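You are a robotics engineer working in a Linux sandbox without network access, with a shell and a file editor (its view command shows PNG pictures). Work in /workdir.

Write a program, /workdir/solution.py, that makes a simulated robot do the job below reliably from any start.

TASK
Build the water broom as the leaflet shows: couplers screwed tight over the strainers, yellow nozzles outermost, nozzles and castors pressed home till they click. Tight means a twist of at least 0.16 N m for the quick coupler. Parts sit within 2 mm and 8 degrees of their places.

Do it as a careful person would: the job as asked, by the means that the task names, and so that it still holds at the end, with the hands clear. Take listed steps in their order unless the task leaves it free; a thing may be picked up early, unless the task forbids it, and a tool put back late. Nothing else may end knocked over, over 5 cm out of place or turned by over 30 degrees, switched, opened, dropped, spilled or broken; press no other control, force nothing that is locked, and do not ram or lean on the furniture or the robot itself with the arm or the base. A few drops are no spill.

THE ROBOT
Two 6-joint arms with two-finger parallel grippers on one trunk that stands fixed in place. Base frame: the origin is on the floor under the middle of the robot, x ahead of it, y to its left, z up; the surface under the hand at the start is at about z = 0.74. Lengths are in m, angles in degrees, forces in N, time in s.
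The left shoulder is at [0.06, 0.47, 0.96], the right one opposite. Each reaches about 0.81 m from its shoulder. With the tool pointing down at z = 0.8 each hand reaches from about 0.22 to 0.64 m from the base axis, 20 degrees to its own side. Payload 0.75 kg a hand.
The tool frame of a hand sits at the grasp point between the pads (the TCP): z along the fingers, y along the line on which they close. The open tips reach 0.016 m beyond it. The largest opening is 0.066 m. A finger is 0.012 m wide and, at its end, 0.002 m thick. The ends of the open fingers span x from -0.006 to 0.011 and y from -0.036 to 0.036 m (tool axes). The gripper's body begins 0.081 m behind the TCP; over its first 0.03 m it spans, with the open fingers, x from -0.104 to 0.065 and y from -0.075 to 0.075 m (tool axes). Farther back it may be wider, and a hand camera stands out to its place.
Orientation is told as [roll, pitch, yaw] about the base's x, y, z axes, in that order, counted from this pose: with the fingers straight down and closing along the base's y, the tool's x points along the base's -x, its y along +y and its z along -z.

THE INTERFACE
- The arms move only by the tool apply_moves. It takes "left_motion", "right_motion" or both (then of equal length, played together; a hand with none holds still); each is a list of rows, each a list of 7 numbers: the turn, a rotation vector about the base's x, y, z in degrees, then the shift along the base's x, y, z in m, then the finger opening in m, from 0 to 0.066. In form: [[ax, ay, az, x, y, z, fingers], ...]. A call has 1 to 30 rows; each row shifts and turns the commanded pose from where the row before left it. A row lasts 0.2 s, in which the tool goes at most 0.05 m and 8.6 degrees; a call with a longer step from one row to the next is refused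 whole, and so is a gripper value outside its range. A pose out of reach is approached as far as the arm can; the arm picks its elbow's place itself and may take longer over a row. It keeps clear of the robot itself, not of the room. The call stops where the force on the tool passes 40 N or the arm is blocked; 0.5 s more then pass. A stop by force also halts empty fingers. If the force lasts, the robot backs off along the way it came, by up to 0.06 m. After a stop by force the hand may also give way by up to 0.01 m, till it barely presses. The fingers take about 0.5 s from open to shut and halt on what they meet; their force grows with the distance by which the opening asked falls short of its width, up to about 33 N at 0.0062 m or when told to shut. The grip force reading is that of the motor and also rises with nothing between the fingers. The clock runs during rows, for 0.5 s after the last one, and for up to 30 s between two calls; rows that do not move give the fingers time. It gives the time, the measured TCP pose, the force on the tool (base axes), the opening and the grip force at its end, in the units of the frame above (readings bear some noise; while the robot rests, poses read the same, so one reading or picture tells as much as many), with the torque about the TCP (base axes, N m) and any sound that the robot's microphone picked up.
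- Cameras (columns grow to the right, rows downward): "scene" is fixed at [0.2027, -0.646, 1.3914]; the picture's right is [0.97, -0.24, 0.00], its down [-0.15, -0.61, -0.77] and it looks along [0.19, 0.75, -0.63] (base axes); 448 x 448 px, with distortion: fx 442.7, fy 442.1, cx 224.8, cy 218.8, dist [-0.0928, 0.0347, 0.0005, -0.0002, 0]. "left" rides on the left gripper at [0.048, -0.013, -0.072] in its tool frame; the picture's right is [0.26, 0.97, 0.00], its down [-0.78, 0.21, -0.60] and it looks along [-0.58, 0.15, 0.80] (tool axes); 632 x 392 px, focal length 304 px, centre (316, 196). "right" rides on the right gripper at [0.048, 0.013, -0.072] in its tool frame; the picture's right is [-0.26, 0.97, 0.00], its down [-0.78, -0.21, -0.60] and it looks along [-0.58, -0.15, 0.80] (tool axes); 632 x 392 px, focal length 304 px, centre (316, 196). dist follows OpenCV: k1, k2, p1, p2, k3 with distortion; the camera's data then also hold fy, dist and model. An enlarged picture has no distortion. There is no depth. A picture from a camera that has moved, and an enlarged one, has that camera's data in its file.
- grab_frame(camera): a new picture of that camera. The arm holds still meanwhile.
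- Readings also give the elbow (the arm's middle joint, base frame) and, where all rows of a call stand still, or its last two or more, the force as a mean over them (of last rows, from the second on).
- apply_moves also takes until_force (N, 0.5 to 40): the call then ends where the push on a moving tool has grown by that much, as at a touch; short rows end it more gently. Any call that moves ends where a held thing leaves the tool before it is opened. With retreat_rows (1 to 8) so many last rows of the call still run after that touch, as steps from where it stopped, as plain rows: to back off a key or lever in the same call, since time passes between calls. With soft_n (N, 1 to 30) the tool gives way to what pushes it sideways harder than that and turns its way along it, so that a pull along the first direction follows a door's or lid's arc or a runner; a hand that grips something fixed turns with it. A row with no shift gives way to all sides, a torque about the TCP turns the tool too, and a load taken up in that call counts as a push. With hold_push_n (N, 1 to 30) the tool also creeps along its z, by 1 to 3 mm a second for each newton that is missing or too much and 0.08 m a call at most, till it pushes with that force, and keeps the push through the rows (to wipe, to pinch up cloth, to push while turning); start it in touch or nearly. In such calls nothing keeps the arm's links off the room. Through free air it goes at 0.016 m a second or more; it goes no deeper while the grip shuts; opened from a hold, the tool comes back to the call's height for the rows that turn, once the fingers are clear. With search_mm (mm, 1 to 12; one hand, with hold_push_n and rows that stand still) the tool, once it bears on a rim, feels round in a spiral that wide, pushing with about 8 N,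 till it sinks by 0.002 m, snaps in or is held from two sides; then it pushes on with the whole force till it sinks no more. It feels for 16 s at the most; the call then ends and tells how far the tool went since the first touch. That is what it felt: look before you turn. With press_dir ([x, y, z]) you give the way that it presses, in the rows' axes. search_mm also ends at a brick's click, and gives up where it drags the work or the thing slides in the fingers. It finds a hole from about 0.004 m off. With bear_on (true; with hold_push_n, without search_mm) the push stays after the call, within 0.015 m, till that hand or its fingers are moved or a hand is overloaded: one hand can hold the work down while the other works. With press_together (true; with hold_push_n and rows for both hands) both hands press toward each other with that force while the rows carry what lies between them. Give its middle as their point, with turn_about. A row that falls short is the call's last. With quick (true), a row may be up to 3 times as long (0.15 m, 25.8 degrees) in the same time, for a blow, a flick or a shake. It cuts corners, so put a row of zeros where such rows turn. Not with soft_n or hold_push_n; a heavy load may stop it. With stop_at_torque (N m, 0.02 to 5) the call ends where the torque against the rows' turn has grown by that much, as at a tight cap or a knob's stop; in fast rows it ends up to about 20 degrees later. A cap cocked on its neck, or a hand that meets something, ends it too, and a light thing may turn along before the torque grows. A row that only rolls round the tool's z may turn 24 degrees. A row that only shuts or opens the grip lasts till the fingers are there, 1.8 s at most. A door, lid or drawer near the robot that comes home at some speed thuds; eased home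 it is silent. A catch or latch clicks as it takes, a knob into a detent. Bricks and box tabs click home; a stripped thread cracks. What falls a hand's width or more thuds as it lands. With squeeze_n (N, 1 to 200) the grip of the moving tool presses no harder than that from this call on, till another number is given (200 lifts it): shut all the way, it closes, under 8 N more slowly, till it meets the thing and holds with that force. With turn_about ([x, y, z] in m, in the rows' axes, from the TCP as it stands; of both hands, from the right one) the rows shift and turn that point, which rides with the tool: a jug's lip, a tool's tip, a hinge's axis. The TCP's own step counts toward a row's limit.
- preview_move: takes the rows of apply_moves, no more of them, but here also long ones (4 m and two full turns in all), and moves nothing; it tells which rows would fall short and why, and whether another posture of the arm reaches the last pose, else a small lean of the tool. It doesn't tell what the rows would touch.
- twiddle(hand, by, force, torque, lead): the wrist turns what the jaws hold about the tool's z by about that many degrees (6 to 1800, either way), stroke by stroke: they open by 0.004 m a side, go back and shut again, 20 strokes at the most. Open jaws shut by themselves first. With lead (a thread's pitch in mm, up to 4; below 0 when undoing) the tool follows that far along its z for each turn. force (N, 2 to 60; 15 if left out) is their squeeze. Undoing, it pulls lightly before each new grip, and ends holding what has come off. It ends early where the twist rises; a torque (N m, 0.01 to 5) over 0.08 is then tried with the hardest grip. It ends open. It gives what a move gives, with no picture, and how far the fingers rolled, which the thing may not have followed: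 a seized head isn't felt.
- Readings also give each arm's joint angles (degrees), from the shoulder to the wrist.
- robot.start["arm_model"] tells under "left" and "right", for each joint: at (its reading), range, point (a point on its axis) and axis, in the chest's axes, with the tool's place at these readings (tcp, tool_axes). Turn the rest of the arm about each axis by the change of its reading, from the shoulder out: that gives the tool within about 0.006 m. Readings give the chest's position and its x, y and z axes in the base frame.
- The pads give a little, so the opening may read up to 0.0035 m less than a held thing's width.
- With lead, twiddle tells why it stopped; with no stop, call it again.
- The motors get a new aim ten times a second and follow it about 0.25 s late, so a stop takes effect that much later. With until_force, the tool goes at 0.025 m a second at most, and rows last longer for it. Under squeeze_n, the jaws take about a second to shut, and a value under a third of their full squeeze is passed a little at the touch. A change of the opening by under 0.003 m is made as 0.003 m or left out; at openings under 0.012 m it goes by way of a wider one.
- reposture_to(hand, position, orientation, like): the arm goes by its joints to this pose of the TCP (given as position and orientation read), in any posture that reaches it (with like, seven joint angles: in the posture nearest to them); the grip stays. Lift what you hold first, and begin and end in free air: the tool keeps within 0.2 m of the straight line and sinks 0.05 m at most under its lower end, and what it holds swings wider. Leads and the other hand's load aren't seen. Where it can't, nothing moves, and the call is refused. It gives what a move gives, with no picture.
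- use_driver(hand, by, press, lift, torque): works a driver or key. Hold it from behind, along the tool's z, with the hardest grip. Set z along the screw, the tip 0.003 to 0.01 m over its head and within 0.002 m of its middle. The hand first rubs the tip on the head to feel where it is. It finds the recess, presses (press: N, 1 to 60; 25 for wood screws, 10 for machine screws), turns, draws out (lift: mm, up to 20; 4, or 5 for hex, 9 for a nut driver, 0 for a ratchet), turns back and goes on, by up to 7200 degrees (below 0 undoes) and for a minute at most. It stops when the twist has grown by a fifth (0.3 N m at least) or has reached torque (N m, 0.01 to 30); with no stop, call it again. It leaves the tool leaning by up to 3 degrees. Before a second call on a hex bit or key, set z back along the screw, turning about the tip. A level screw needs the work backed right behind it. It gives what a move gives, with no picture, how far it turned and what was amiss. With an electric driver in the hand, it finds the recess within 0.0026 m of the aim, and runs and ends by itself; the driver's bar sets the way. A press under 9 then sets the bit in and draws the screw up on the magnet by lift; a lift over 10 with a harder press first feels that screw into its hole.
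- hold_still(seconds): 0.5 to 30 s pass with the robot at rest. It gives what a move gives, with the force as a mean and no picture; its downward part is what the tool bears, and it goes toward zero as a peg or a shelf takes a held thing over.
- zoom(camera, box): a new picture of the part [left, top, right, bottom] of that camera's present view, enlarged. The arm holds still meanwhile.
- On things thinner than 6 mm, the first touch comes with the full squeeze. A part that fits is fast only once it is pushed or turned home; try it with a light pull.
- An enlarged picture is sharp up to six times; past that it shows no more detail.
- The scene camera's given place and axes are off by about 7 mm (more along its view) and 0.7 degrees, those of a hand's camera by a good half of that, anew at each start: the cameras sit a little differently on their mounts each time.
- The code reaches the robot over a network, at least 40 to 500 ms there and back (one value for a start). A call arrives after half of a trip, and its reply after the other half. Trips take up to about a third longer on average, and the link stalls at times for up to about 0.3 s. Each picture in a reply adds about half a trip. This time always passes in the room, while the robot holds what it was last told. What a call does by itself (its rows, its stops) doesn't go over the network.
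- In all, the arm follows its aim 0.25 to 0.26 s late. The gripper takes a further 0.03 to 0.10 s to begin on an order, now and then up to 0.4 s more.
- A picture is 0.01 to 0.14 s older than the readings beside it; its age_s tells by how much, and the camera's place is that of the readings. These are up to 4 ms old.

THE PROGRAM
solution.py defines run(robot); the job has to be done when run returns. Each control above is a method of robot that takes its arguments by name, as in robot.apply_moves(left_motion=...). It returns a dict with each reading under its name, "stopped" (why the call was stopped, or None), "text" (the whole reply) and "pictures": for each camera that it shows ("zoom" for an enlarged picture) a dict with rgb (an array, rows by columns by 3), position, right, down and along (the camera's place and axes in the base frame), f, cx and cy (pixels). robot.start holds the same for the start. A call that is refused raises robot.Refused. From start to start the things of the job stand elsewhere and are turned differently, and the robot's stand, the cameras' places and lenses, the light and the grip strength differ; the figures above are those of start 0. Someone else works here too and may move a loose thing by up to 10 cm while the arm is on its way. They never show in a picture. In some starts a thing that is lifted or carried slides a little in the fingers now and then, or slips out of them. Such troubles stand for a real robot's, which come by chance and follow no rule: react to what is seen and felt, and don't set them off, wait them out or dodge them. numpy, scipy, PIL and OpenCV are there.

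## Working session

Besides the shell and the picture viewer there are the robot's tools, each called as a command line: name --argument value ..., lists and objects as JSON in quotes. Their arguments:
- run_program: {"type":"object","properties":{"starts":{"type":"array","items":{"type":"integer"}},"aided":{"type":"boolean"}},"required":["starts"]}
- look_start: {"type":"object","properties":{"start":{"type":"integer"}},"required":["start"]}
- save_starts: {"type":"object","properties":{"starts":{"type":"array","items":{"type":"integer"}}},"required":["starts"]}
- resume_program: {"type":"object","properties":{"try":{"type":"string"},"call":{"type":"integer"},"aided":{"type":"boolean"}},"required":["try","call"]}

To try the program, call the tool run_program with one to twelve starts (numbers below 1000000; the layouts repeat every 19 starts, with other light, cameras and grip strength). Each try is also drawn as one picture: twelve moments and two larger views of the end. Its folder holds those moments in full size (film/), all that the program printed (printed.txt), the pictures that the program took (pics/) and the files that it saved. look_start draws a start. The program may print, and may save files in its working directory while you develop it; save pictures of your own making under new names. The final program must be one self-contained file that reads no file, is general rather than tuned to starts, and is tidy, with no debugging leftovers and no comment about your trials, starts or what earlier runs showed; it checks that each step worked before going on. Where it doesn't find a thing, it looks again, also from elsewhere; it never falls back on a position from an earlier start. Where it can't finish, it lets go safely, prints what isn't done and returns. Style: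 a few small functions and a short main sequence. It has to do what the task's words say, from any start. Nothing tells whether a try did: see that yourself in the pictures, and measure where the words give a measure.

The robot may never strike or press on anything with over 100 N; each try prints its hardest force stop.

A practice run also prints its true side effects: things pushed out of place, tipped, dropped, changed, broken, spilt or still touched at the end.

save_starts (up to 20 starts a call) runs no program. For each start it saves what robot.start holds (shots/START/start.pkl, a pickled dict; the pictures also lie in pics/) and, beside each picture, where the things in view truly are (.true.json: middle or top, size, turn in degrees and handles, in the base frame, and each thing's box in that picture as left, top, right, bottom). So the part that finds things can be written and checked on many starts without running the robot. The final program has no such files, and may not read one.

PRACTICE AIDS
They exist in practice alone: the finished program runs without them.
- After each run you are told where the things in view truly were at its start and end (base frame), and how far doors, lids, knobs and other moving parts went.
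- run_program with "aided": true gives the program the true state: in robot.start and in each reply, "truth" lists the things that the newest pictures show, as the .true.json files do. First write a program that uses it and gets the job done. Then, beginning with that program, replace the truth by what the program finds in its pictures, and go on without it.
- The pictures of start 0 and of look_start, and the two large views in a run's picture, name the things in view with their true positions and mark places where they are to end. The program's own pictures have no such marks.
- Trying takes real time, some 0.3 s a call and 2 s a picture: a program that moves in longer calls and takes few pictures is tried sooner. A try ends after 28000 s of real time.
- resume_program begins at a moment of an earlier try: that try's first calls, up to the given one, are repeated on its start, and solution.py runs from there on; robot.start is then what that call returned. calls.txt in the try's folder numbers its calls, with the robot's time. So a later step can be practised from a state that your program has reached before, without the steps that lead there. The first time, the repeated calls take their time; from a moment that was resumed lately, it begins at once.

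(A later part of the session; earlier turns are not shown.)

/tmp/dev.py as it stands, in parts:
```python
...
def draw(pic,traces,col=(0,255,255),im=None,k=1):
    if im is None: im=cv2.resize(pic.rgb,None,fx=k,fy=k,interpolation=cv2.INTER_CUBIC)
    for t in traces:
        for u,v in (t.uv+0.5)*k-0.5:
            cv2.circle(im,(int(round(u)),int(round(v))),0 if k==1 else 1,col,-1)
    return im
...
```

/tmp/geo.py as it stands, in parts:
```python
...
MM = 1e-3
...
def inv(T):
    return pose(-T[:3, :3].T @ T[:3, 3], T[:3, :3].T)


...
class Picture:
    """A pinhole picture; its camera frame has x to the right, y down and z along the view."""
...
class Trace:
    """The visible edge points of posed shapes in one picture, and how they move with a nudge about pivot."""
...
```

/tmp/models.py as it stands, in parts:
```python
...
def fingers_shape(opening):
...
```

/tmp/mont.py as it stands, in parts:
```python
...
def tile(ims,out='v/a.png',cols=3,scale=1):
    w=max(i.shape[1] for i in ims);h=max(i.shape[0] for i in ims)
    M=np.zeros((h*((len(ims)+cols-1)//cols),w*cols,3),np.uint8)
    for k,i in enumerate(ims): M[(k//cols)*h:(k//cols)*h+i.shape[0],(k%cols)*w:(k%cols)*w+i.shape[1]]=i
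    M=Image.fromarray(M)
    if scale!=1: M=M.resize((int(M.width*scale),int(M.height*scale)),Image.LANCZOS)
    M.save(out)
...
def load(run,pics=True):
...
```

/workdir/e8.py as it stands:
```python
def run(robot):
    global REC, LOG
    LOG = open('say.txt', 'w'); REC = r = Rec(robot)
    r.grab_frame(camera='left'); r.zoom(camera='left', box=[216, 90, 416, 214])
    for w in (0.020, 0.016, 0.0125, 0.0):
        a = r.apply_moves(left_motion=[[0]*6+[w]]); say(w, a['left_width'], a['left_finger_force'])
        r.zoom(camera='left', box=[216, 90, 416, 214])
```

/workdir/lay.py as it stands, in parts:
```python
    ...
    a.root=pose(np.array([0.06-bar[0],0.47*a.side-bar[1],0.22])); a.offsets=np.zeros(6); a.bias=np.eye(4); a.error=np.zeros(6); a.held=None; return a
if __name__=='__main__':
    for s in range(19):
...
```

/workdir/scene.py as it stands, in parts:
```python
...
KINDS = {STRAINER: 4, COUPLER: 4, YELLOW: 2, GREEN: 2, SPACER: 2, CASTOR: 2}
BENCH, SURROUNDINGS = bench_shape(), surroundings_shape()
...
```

View /workdir/v/a.png

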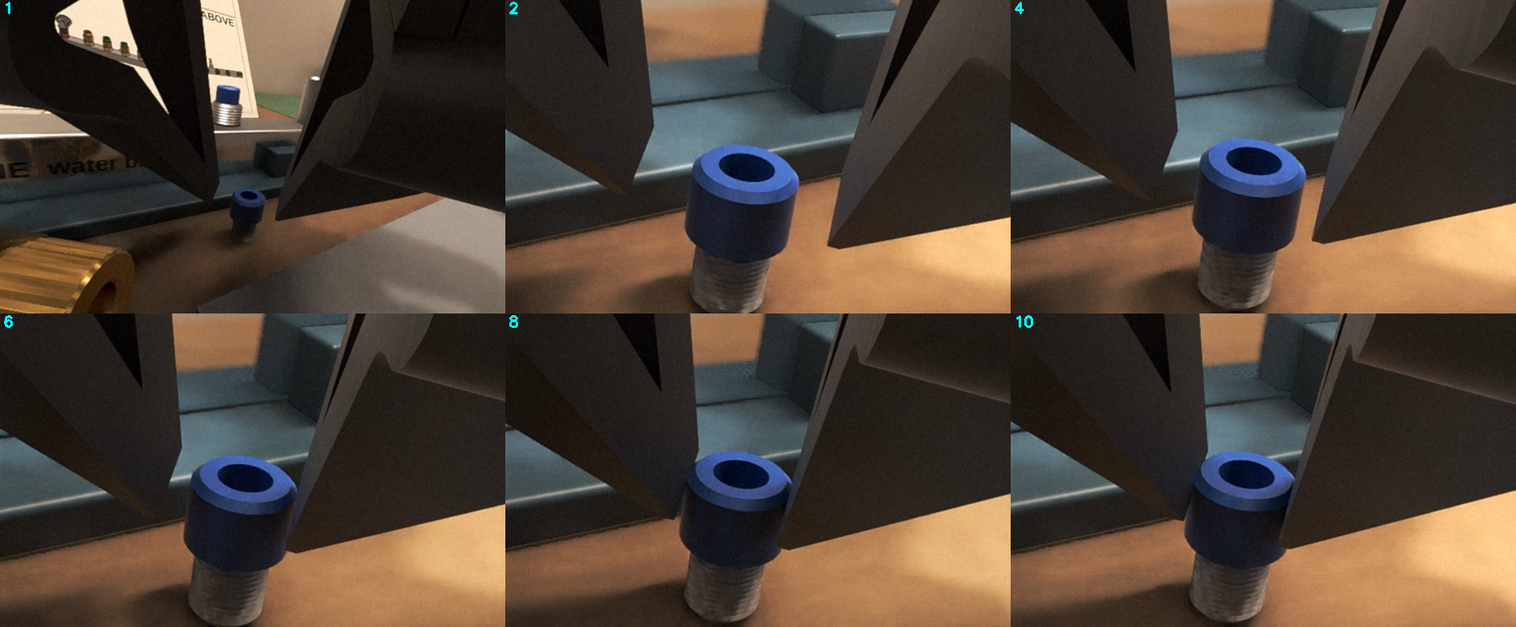

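```bash
cd /workdir && cat dev.py | head -60; cat geo.py
```

```text
from geo import *
from mont import *
import pickle
from scipy.optimize import least_squares
np.set_printoptions(linewidth=200,suppress=True,precision=2)
R0=np.diag([-1.,1,-1])
def readpose(r,h): return pose(r[h+'_position'],Rotation.from_euler('xyz',r[h+'_orientation'],degrees=True).as_matrix()@R0)
def draw(pic,traces,col=(0,255,255),im=None,k=1):
    if im is None: im=cv2.resize(pic.rgb,None,fx=k,fy=k,interpolation=cv2.INTER_CUBIC)
    for t in traces:
        for u,v in (t.uv+0.5)*k-0.5:
            cv2.circle(im,(int(round(u)),int(round(v))),0 if k==1 else 1,col,-1)
    return im
def fit(pics,things,T,spread,screens=(),coarse=True,reaches=(6,3,3)):
    """things posed relative to T (in camera frame)"""
    x=np.zeros(6)
    def tr(p): 
        Tn=nudged(T,x); return Trace(p,[(s,Tn@A) for s,A in things],Tn[:3,3],screens)
    if coarse:
        t=tr(pics[0])
        if len(t.uv)<10: return T,0,[t]
        x=search(t,spread)
    for r in reaches:
        ts=[tr(p) for p in pics]; ts=[t for t in ts if len(t.uv)]
        if not ts: return T,0,[]
        d,sc,H=polish(ts,spread,x,r); x=x+d
    return nudged(T,x),sc,[tr(p) for p in pics]
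def calibrate(build,par,views,free,iters=4,reach=4,pw=1.0):
    """views: dicts with pics, T, screens, spread, args (one per pic). Refines shape parameters and poses together."""
    from scipy.spatial import cKDTree
    names=list(free)
    for it in range(iters):
        nv=len(views);base={};n=len(names)+6*nv;H=np.eye(n);H[:len(names),:len(names)]*=pw;g=np.zeros(n)
        for vi,v in enumerate(views):
            T=v['T'];eye=inv(T)[:3,3];sc=[]
            for pic,arg in zip(v['pics'],v.get('args',[()]*99)):
                if arg not in base: base[arg]=[build(par,*arg)]+[build(dict(par,**{n:par[n]+1e-3}),*arg) for n in names]
                sh=base[arg][0]; P0=apply(T,sh.edges(eye)[0]); D=[]
                for s2 in base[arg][1:]:
                    P1=apply(T,s2.edges(eye)[0]); D.append((P1-P0)/1e-3 if len(P1)==len(P0) else P0*0)
                t=Trace(pic,[(sh,T)],T[:3,3],v['screens'])
                if len(t.uv)<3: continue
                idx=cKDTree(P0).query(t.pts)[1]
                pl,st=t.peaks(reach); like=st*np.exp(-0.5*(pl/(reach/2))**2); share=like/(like.sum(1,keepdims=True)+0.15)
                sc+=list((st*(abs(pl)<1.5)).max(1))
                w=share.sum(1); m=(share*pl).sum(1)/np.maximum(w,1e-6); w=np.sqrt(w/(1+(m/(reach/3))**2))
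                A=np.zeros((len(w),n))
                for k in range(len(names)): A[:,k]=(t.rate[:,3:]*D[k][idx]).sum(1)
                A[:,len(names)+6*vi:][:,:v['spread'].shape[1]]=t.rate@v['spread']
                A*=w[:,None]; H+=A.T@A; g+=A.T@(m*w)
            v['score']=np.mean(sc) if sc else 0
        x=np.linalg.solve(H,g)
        for k,n in enumerate(names): par[n]+=float(x[k])
        for vi,v in enumerate(views): v['T']=nudged(v['T'],v['spread']@x[len(names)+6*vi:][:v['spread'].shape[1]])
    sd=np.sqrt(np.diag(np.linalg.inv(H)))
    print(' '.join(f'{n}={par[n]:.2f}({sd[k]:.2f})' for k,n in enumerate(names)),'| scores',np.array([v['score'] for v in views]))
    return par
def SP(r,t): return np.diag([r*DEG]*3+[t*MM]*3)
import collections
import functools
import itertools

import cv2
import numpy as np
from scipy.spatial import ConvexHull
from scipy.spatial.transform import Rotation

MM = 1e-3
DEG = np.pi / 180
EX, EY, UP = np.eye(3)


# ---------------------------------------------------------------- rigid poses (4 x 4 matrices)

def unit(v):
    return v / np.maximum(np.linalg.norm(v, axis=-1, keepdims=True), 1e-12)


def turn(rotvec):
    return cv2.Rodrigues(np.asarray(rotvec, float))[0]


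def rotvec(R):
    return Rotation.from_matrix(R).as_rotvec()


def angle(a, b):
    return np.arccos(np.clip(np.dot(unit(a), unit(b)), -1, 1))


def pose(p=(0, 0, 0), R=np.eye(3)):
    T = np.eye(4)
    T[:3, :3], T[:3, 3] = R, p
    return T


def inv(T):
    return pose(-T[:3, :3].T @ T[:3, 3], T[:3, :3].T)


def apply(T, pts):
    return np.asarray(pts) @ T[:3, :3].T + T[:3, 3]


def shifted(T, d):
    return pose(T[:3, 3] + d, T[:3, :3])


def nudged(T, x):
    """T turned by x[:3] about its own origin and shifted by x[3:], both in the outer axes."""
    return pose(T[:3, 3] + x[3:], turn(x[:3]) @ T[:3, :3])


def gap(A, B):
    """The nudge that takes B to A."""
    return np.r_[rotvec(A[:3, :3] @ B[:3, :3].T), A[:3, 3] - B[:3, 3]]


def about(point, rv):
    """The rotation rv about a point."""
    R = turn(rv)
    return pose(point - R @ point, R)


def frame(p, z, x=EX):
    """A pose at p with the given z axis and its x axis as near x as can be."""
    z = unit(np.asarray(z, float))
    y = np.cross(z, x)
    y = unit(y if np.linalg.norm(y) > 1e-3 else np.cross(z, EY))
    return pose(p, np.c_[np.cross(y, z), y, z])


def heading(a):
    return np.array([np.cos(a), np.sin(a), 0.0])


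# ---------------------------------------------------------------- shapes

def circle(r, z, n=24, at=(0, 0), phase=0.0):
    a = phase + np.arange(n) * 2 * np.pi / n
    return np.c_[at[0] + r * np.cos(a), at[1] + r * np.sin(a), np.full(n, z)]


class Shape:
    """Convex solids, and the edges by which they are known in a picture. Built in mm, kept in m."""

    def __init__(self, step=1.5):
        self.step = step
        self.solids, self.corners, self.tubes = [], [], []
        self.pts, self.dirs = np.zeros((0, 3)), np.zeros((0, 3))

    def solid(self, corners):
        corners = np.asarray(corners, float) * MM
        self.solids.append(np.unique(ConvexHull(corners).equations.round(7), axis=0))
        self.corners.append(corners)
        return self

    def mark(self, pts, dirs):
        self.pts, self.dirs = np.r_[self.pts, pts * MM], np.r_[self.dirs, unit(dirs)]
        return self

    def line(self, a, b, n=None):
        a, b = np.array(a, float), np.array(b, float)
        n = n or max(2, round(np.linalg.norm(b - a) / self.step))
        return self.mark(a + np.outer((np.arange(n) + 0.5) / n, b - a), np.tile(b - a, (n, 1)))

    def ring(self, r, z, at=(0, 0), T=np.eye(4)):
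        n = max(16, round(2 * np.pi * r / self.step))
        return self.mark(apply(T, circle(r, z, n, at)), circle(1, 0, n, phase=np.pi / 2) @ T[:3, :3].T)

    def lathe(self, profile, rings=(), at=(0, 0), T=np.eye(4)):
        """A convex turned solid with the profile [(r, z), ...]; rings are the (r, z) of its sharp edges."""
        self.solid(apply(T, np.vstack([circle(r, z, 20, at) for r, z in profile])))
        for (r0, z0), (r1, z1) in zip(profile, profile[1:]):
            if r0 == r1:
                self.tubes.append((*apply(T, [(*at, z0), (*at, z1)]) * MM, r0 * MM))
        for r, z in rings:
            self.ring(r, z, at, T)
        return self

    def prism(self, bottom, top, rims=(0, 1), sides=True):
        bottom, top = np.array(bottom, float), np.array(top, float)
        self.solid(np.r_[bottom, top])
        for i in range(len(top)):
            for k in rims:
                self.line((bottom, top)[k][i - 1], (bottom, top)[k][i])
            if sides:
                self.line(bottom[i], top[i])
        return self

    def box(self, xs, ys, zs, **kw):
        plan = [(xs[0], ys[0]), (xs[1], ys[0]), (xs[1], ys[1]), (xs[0], ys[1])]
        return self.prism(*([(*c, z) for c in plan] for z in zs), **kw)

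    def edges(self, eye):
        """Points and directions of the sharp edges and of the outlines seen from eye."""
        pts, dirs = [self.pts], [self.dirs]
        for a, b, r in self.tubes:
            axis, n = unit(b - a), max(2, round(np.linalg.norm(b - a) / MM / self.step))
            out = eye - a - axis * ((eye - a) @ axis)
            cos = r / max(np.linalg.norm(out), 1e-9)
            if cos < 0.9:
                for side in (-1, 1):
                    rim = r * (cos * unit(out) + side * np.sqrt(1 - cos * cos) * np.cross(axis, unit(out)))
                    pts.append(a + rim + np.outer((np.arange(n) + 0.5) / n, b - a))
                    dirs.append(np.tile(axis, (n, 1)))
        return np.vstack(pts), np.vstack(dirs)

    def hides(self, pts, eye, grow=-0.1 * MM):
        """Which points lie behind a solid, seen from eye."""
        hidden = np.zeros(len(pts), bool)
        for planes in self.solids:
            start = planes[:, :3] @ eye + planes[:, 3] - grow
            rate = (pts - eye) @ planes[:, :3].T
            t = -start / np.where(np.abs(rate) < 1e-12, 1e-12, rate)
            enter = np.where(rate < 0, t, 0).max(1)
            hidden |= enter < np.where(rate >= 0, t, 1).min(1).clip(None, 1)
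        return hidden

    def distance(self, pts):
        """Roughly how far each point is from the shape; below 0 inside."""
        return np.min([(pts @ p[:, :3].T + p[:, 3]).max(1) for p in self.solids], axis=0)


# ---------------------------------------------------------------- pictures and edge fitting

class Picture:
    """A pinhole picture; its camera frame has x to the right, y down and z along the view."""

    def __init__(self, data):
        self.rgb, self.f, self.centre = np.asarray(data["rgb"]), data["f"], np.array([data["cx"], data["cy"]]) - 0.5
        axes = Rotation.from_matrix(np.c_[data["right"], data["down"], data["along"]]).as_matrix()
        self.read = pose(data["position"], axes)
        self.size = np.array(self.rgb.shape[1::-1])
        self.smooth = cv2.GaussianBlur(self.rgb.astype(np.float32), (0, 0), 0.8)
        self.nearest = None

    def project(self, pts):
        return self.centre + self.f * pts[..., :2] / np.maximum(pts[..., 2:], 1e-3)

    def ray(self, uv):
        uv = (np.asarray(uv, float) - self.centre) / self.f
        return np.concatenate([uv, np.ones_like(uv[..., :1])], -1)

    def inside(self, uv, border=3):
        return ((uv > border) & (uv < self.size - 1 - border)).all(-1)

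    def sample(self, uv, image=None):
        flat = uv.reshape(len(uv), -1, 2).astype(np.float32)
        out = cv2.remap(self.smooth if image is None else image, flat, None, cv2.INTER_LINEAR,
                        borderMode=cv2.BORDER_REPLICATE)
        return out.reshape(uv.shape[:-1] + out.shape[2:])

    def nearest_edges(self):
        """For eight directions and every pixel, the nearest edge pixel of about that direction."""
        if self.nearest is None:
            gx, gy = (cv2.Sobel(np.sqrt(self.smooth + 8) * 20, cv2.CV_32F, *d) for d in ((1, 0), (0, 1)))
            best = np.argmax(gx * gx + gy * gy, 2)[..., None]
            gx, gy = (np.take_along_axis(g, best, 2)[..., 0] for g in (gx, gy))
            edge = cv2.Canny(gx.astype(np.int16), gy.astype(np.int16), 20, 40, L2gradient=True) > 0
            way = np.arctan2(gy, gx) * 8 / np.pi
            self.nearest = np.full((8, *edge.shape, 2), -999, np.int16)
            for k in range(8):
                mask = edge & (np.abs((way - k + 4) % 8 - 4) < 0.9)
                if mask.any():
                    labels = cv2.distanceTransformWithLabels((~mask).astype(np.uint8), cv2.DIST_L2, 3,
                                                             labelType=cv2.DIST_LABEL_PIXEL)[1]
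                    self.nearest[k] = np.argwhere(mask)[:, ::-1][labels - 1]
        return self.nearest


class Trace:
    """The visible edge points of posed shapes in one picture, and how they move with a nudge about pivot."""

    def __init__(self, pic, things, pivot, screens=(), spacing=3.0):
        pts, dirs, steps = [], [], []
        for shape, T in things:
            p, d = shape.edges(inv(T)[:3, 3])
            pts.append(apply(T, p))
            dirs.append(d @ T[:3, :3].T)
            steps.append(np.full(len(p), shape.step * MM))
        pts, dirs, steps = np.vstack(pts), np.vstack(dirs), np.concatenate(steps)
        uv = pic.project(pts)
        along = pic.project(pts + dirs * steps[:, None]) - uv
        dense = np.cumsum(np.minimum(np.linalg.norm(along, axis=1) / spacing, 1)) // 1
        keep = np.flatnonzero((np.diff(dense, prepend=0) > 0) & pic.inside(uv) & (pts[:, 2] > 0.02))
        for shape, T, grow in [(*t, -0.1 * MM) for t in things] + list(screens):
            keep = keep[~shape.hides(apply(inv(T), pts[keep]), inv(T)[:3, 3], grow)]
        self.pic, self.pts, self.uv = pic, pts[keep], uv[keep]
        self.along = unit(along[keep])
        self.normal = self.along[:, ::-1] * [-1, 1]
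        moves = np.concatenate([np.cross(np.eye(3)[:, None], self.pts - pivot),
                                np.broadcast_to(np.eye(3)[:, None], (3, len(keep), 3))])
        depth = self.pts[:, 2:]
        self.flow = (pic.f * (moves[..., :2] - moves[..., 2:] * self.pts[:, :2] / depth) / depth).transpose(1, 2, 0)
        self.rate = np.einsum("nc,nck->nk", self.normal, self.flow)

    def chamfer(self, xs):
        """For a batch of nudges: the way across to the nearest like edge, and the distance to it."""
        uv = self.uv + np.einsum("nck,mk->mnc", self.flow, xs, optimize=True)
        cell = np.clip(np.rint(uv).astype(int), 0, self.pic.size - 1)
        way = np.rint(np.arctan2(self.normal[:, 1], self.normal[:, 0]) * 8 / np.pi).astype(int) % 8
        d = self.pic.nearest_edges()[way, cell[..., 1], cell[..., 0]] - uv
        return (d * self.normal).sum(2), np.sqrt((d * d).sum(2))

    def peaks(self, reach):
        """Places and strengths of the edges that cross each point's normal within reach pixels."""
        offsets = np.arange(-reach - 2, reach + 3)
        strip = (self.uv[:, None, None] + offsets[:, None, None] * self.normal[:, None, None]
                 + np.array([-1.5, 0, 1.5])[:, None] * self.along[:, None, None])
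        colour = np.sqrt(self.pic.sample(strip) + 8).mean(2) * 20
        slope = np.linalg.norm(colour[:, 2:] - colour[:, :-2], axis=2) / 2
        before, mid, after = slope[:, :-2], slope[:, 1:-1], slope[:, 2:]
        fine = (after - before) / np.maximum(2 * (2 * mid - before - after), 1e-6)
        return offsets[2:-2] + fine.clip(-0.5, 0.5), ((mid >= before) & (mid > after)) * mid ** 2 / (mid ** 2 + 30)


def search(trace, spread, tries=120):
    """The nudge within about spread (a 6 x k matrix of standard deviations) that lays the trace on edges."""
    rate = trace.rate @ spread
    z = np.random.default_rng(0).normal(size=(tries, spread.shape[1]))
    z[0] = 0
    for sigma in (8, 8, 6, 5, 4, 3, 3, 2, 2, 1.5):
        across, far = trace.chamfer(z @ spread.T)
        w = 0.05 / sigma ** 2 / (1 + (far / sigma) ** 2) ** 2
        H = (w[:, None] * rate.T) @ rate + np.eye(z.shape[1])
        z += np.linalg.solve(H, ((w * across) @ rate - z)[..., None])[..., 0]
    far = trace.chamfer(z @ spread.T)[1]
    return spread @ z[np.argmax(np.exp(-far ** 2 / 4.5).sum(1) - 0.004 * len(rate) * (z * z).sum(1))]


def polish(traces, spread, so_far, reach):
    """Sub-pixel fit. Gives the nudge, the share of points that found an edge, and the fit's information."""
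    rate = np.vstack([t.rate for t in traces])
    places, strength = (np.vstack(v) for v in zip(*(t.peaks(reach) for t in traces)))
    A, z0, z = rate @ spread, np.linalg.pinv(spread) @ so_far, np.zeros(spread.shape[1])
    for sigma in np.geomspace(reach / 2, 0.8, 8):
        miss = places - (A @ z)[:, None]
        like = strength * np.exp(-0.5 * (miss / sigma) ** 2)
        share = like / (like.sum(1, keepdims=True) + 0.15)
        w = share.sum(1) * 0.2 / sigma ** 2
        z += np.linalg.solve((A.T * w) @ A + np.eye(len(z)), A.T @ (share * miss).sum(1) * 0.2 / sigma ** 2 - z - z0)
    found = (strength * (np.abs(places - (A @ z)[:, None]) < 1.5)).max(1)
    return spread @ z, found.mean(), (rate.T * w) @ rate
```

```bash
cd /workdir && cat > ov.py <<'EOF'
# overlay: python3 ov.py RUN cols scale n... ; uses the state logged at the NEXT call (after the fit)
import sys
from dev import *
from scene import *
KN={k.name:k for k in KINDS}
def over(run,ns,later=1):
    L={e[2]['n']:e for e in load(run,False)}; out=[]
    for n in ns:
        k,r=L[n][1:3]; p=list(r['pictures'].values())[0]; p['rgb']=cv2.imdecode(p['jpg'],1); pic=Picture(p); hand=k['camera']
        m=n
        while L[m][0]!='apply_moves' and m+1 in L and L[m+1][0]!='grab_frame': m+=1
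        tool,q,mount,w,held,grip=L[m][2]['arms'][hand]; C=tool@mount
        things=[(BENCH,inv(C))]
        scr=[(fingers_shape(w),inv(mount),MM)]
        if held: scr.append((KN[held].shape,inv(mount)@grip,0))
        tr=[Trace(pic,things,np.zeros(3),scr)]
        if held: tr.append(Trace(pic,[(KN[held].shape,inv(mount)@grip)],np.zeros(3),scr[:1]))
        im=np.ascontiguousarray(draw(pic,tr)); cv2.putText(im,str(n),(4,16),0,0.6,(0,255,255),2); out.append(im)
    return out
if __name__=='__main__':
    a=sys.argv; tile(over(a[1],[int(x) for x in a[4:]]),'v/a.png',int(a[2]),float(a[3]))
EOF
export OMP_NUM_THREADS=1; python3 ov.py 025_start6 2 1.2 48 49 56 57 62 63
```

```text
(no output)
```

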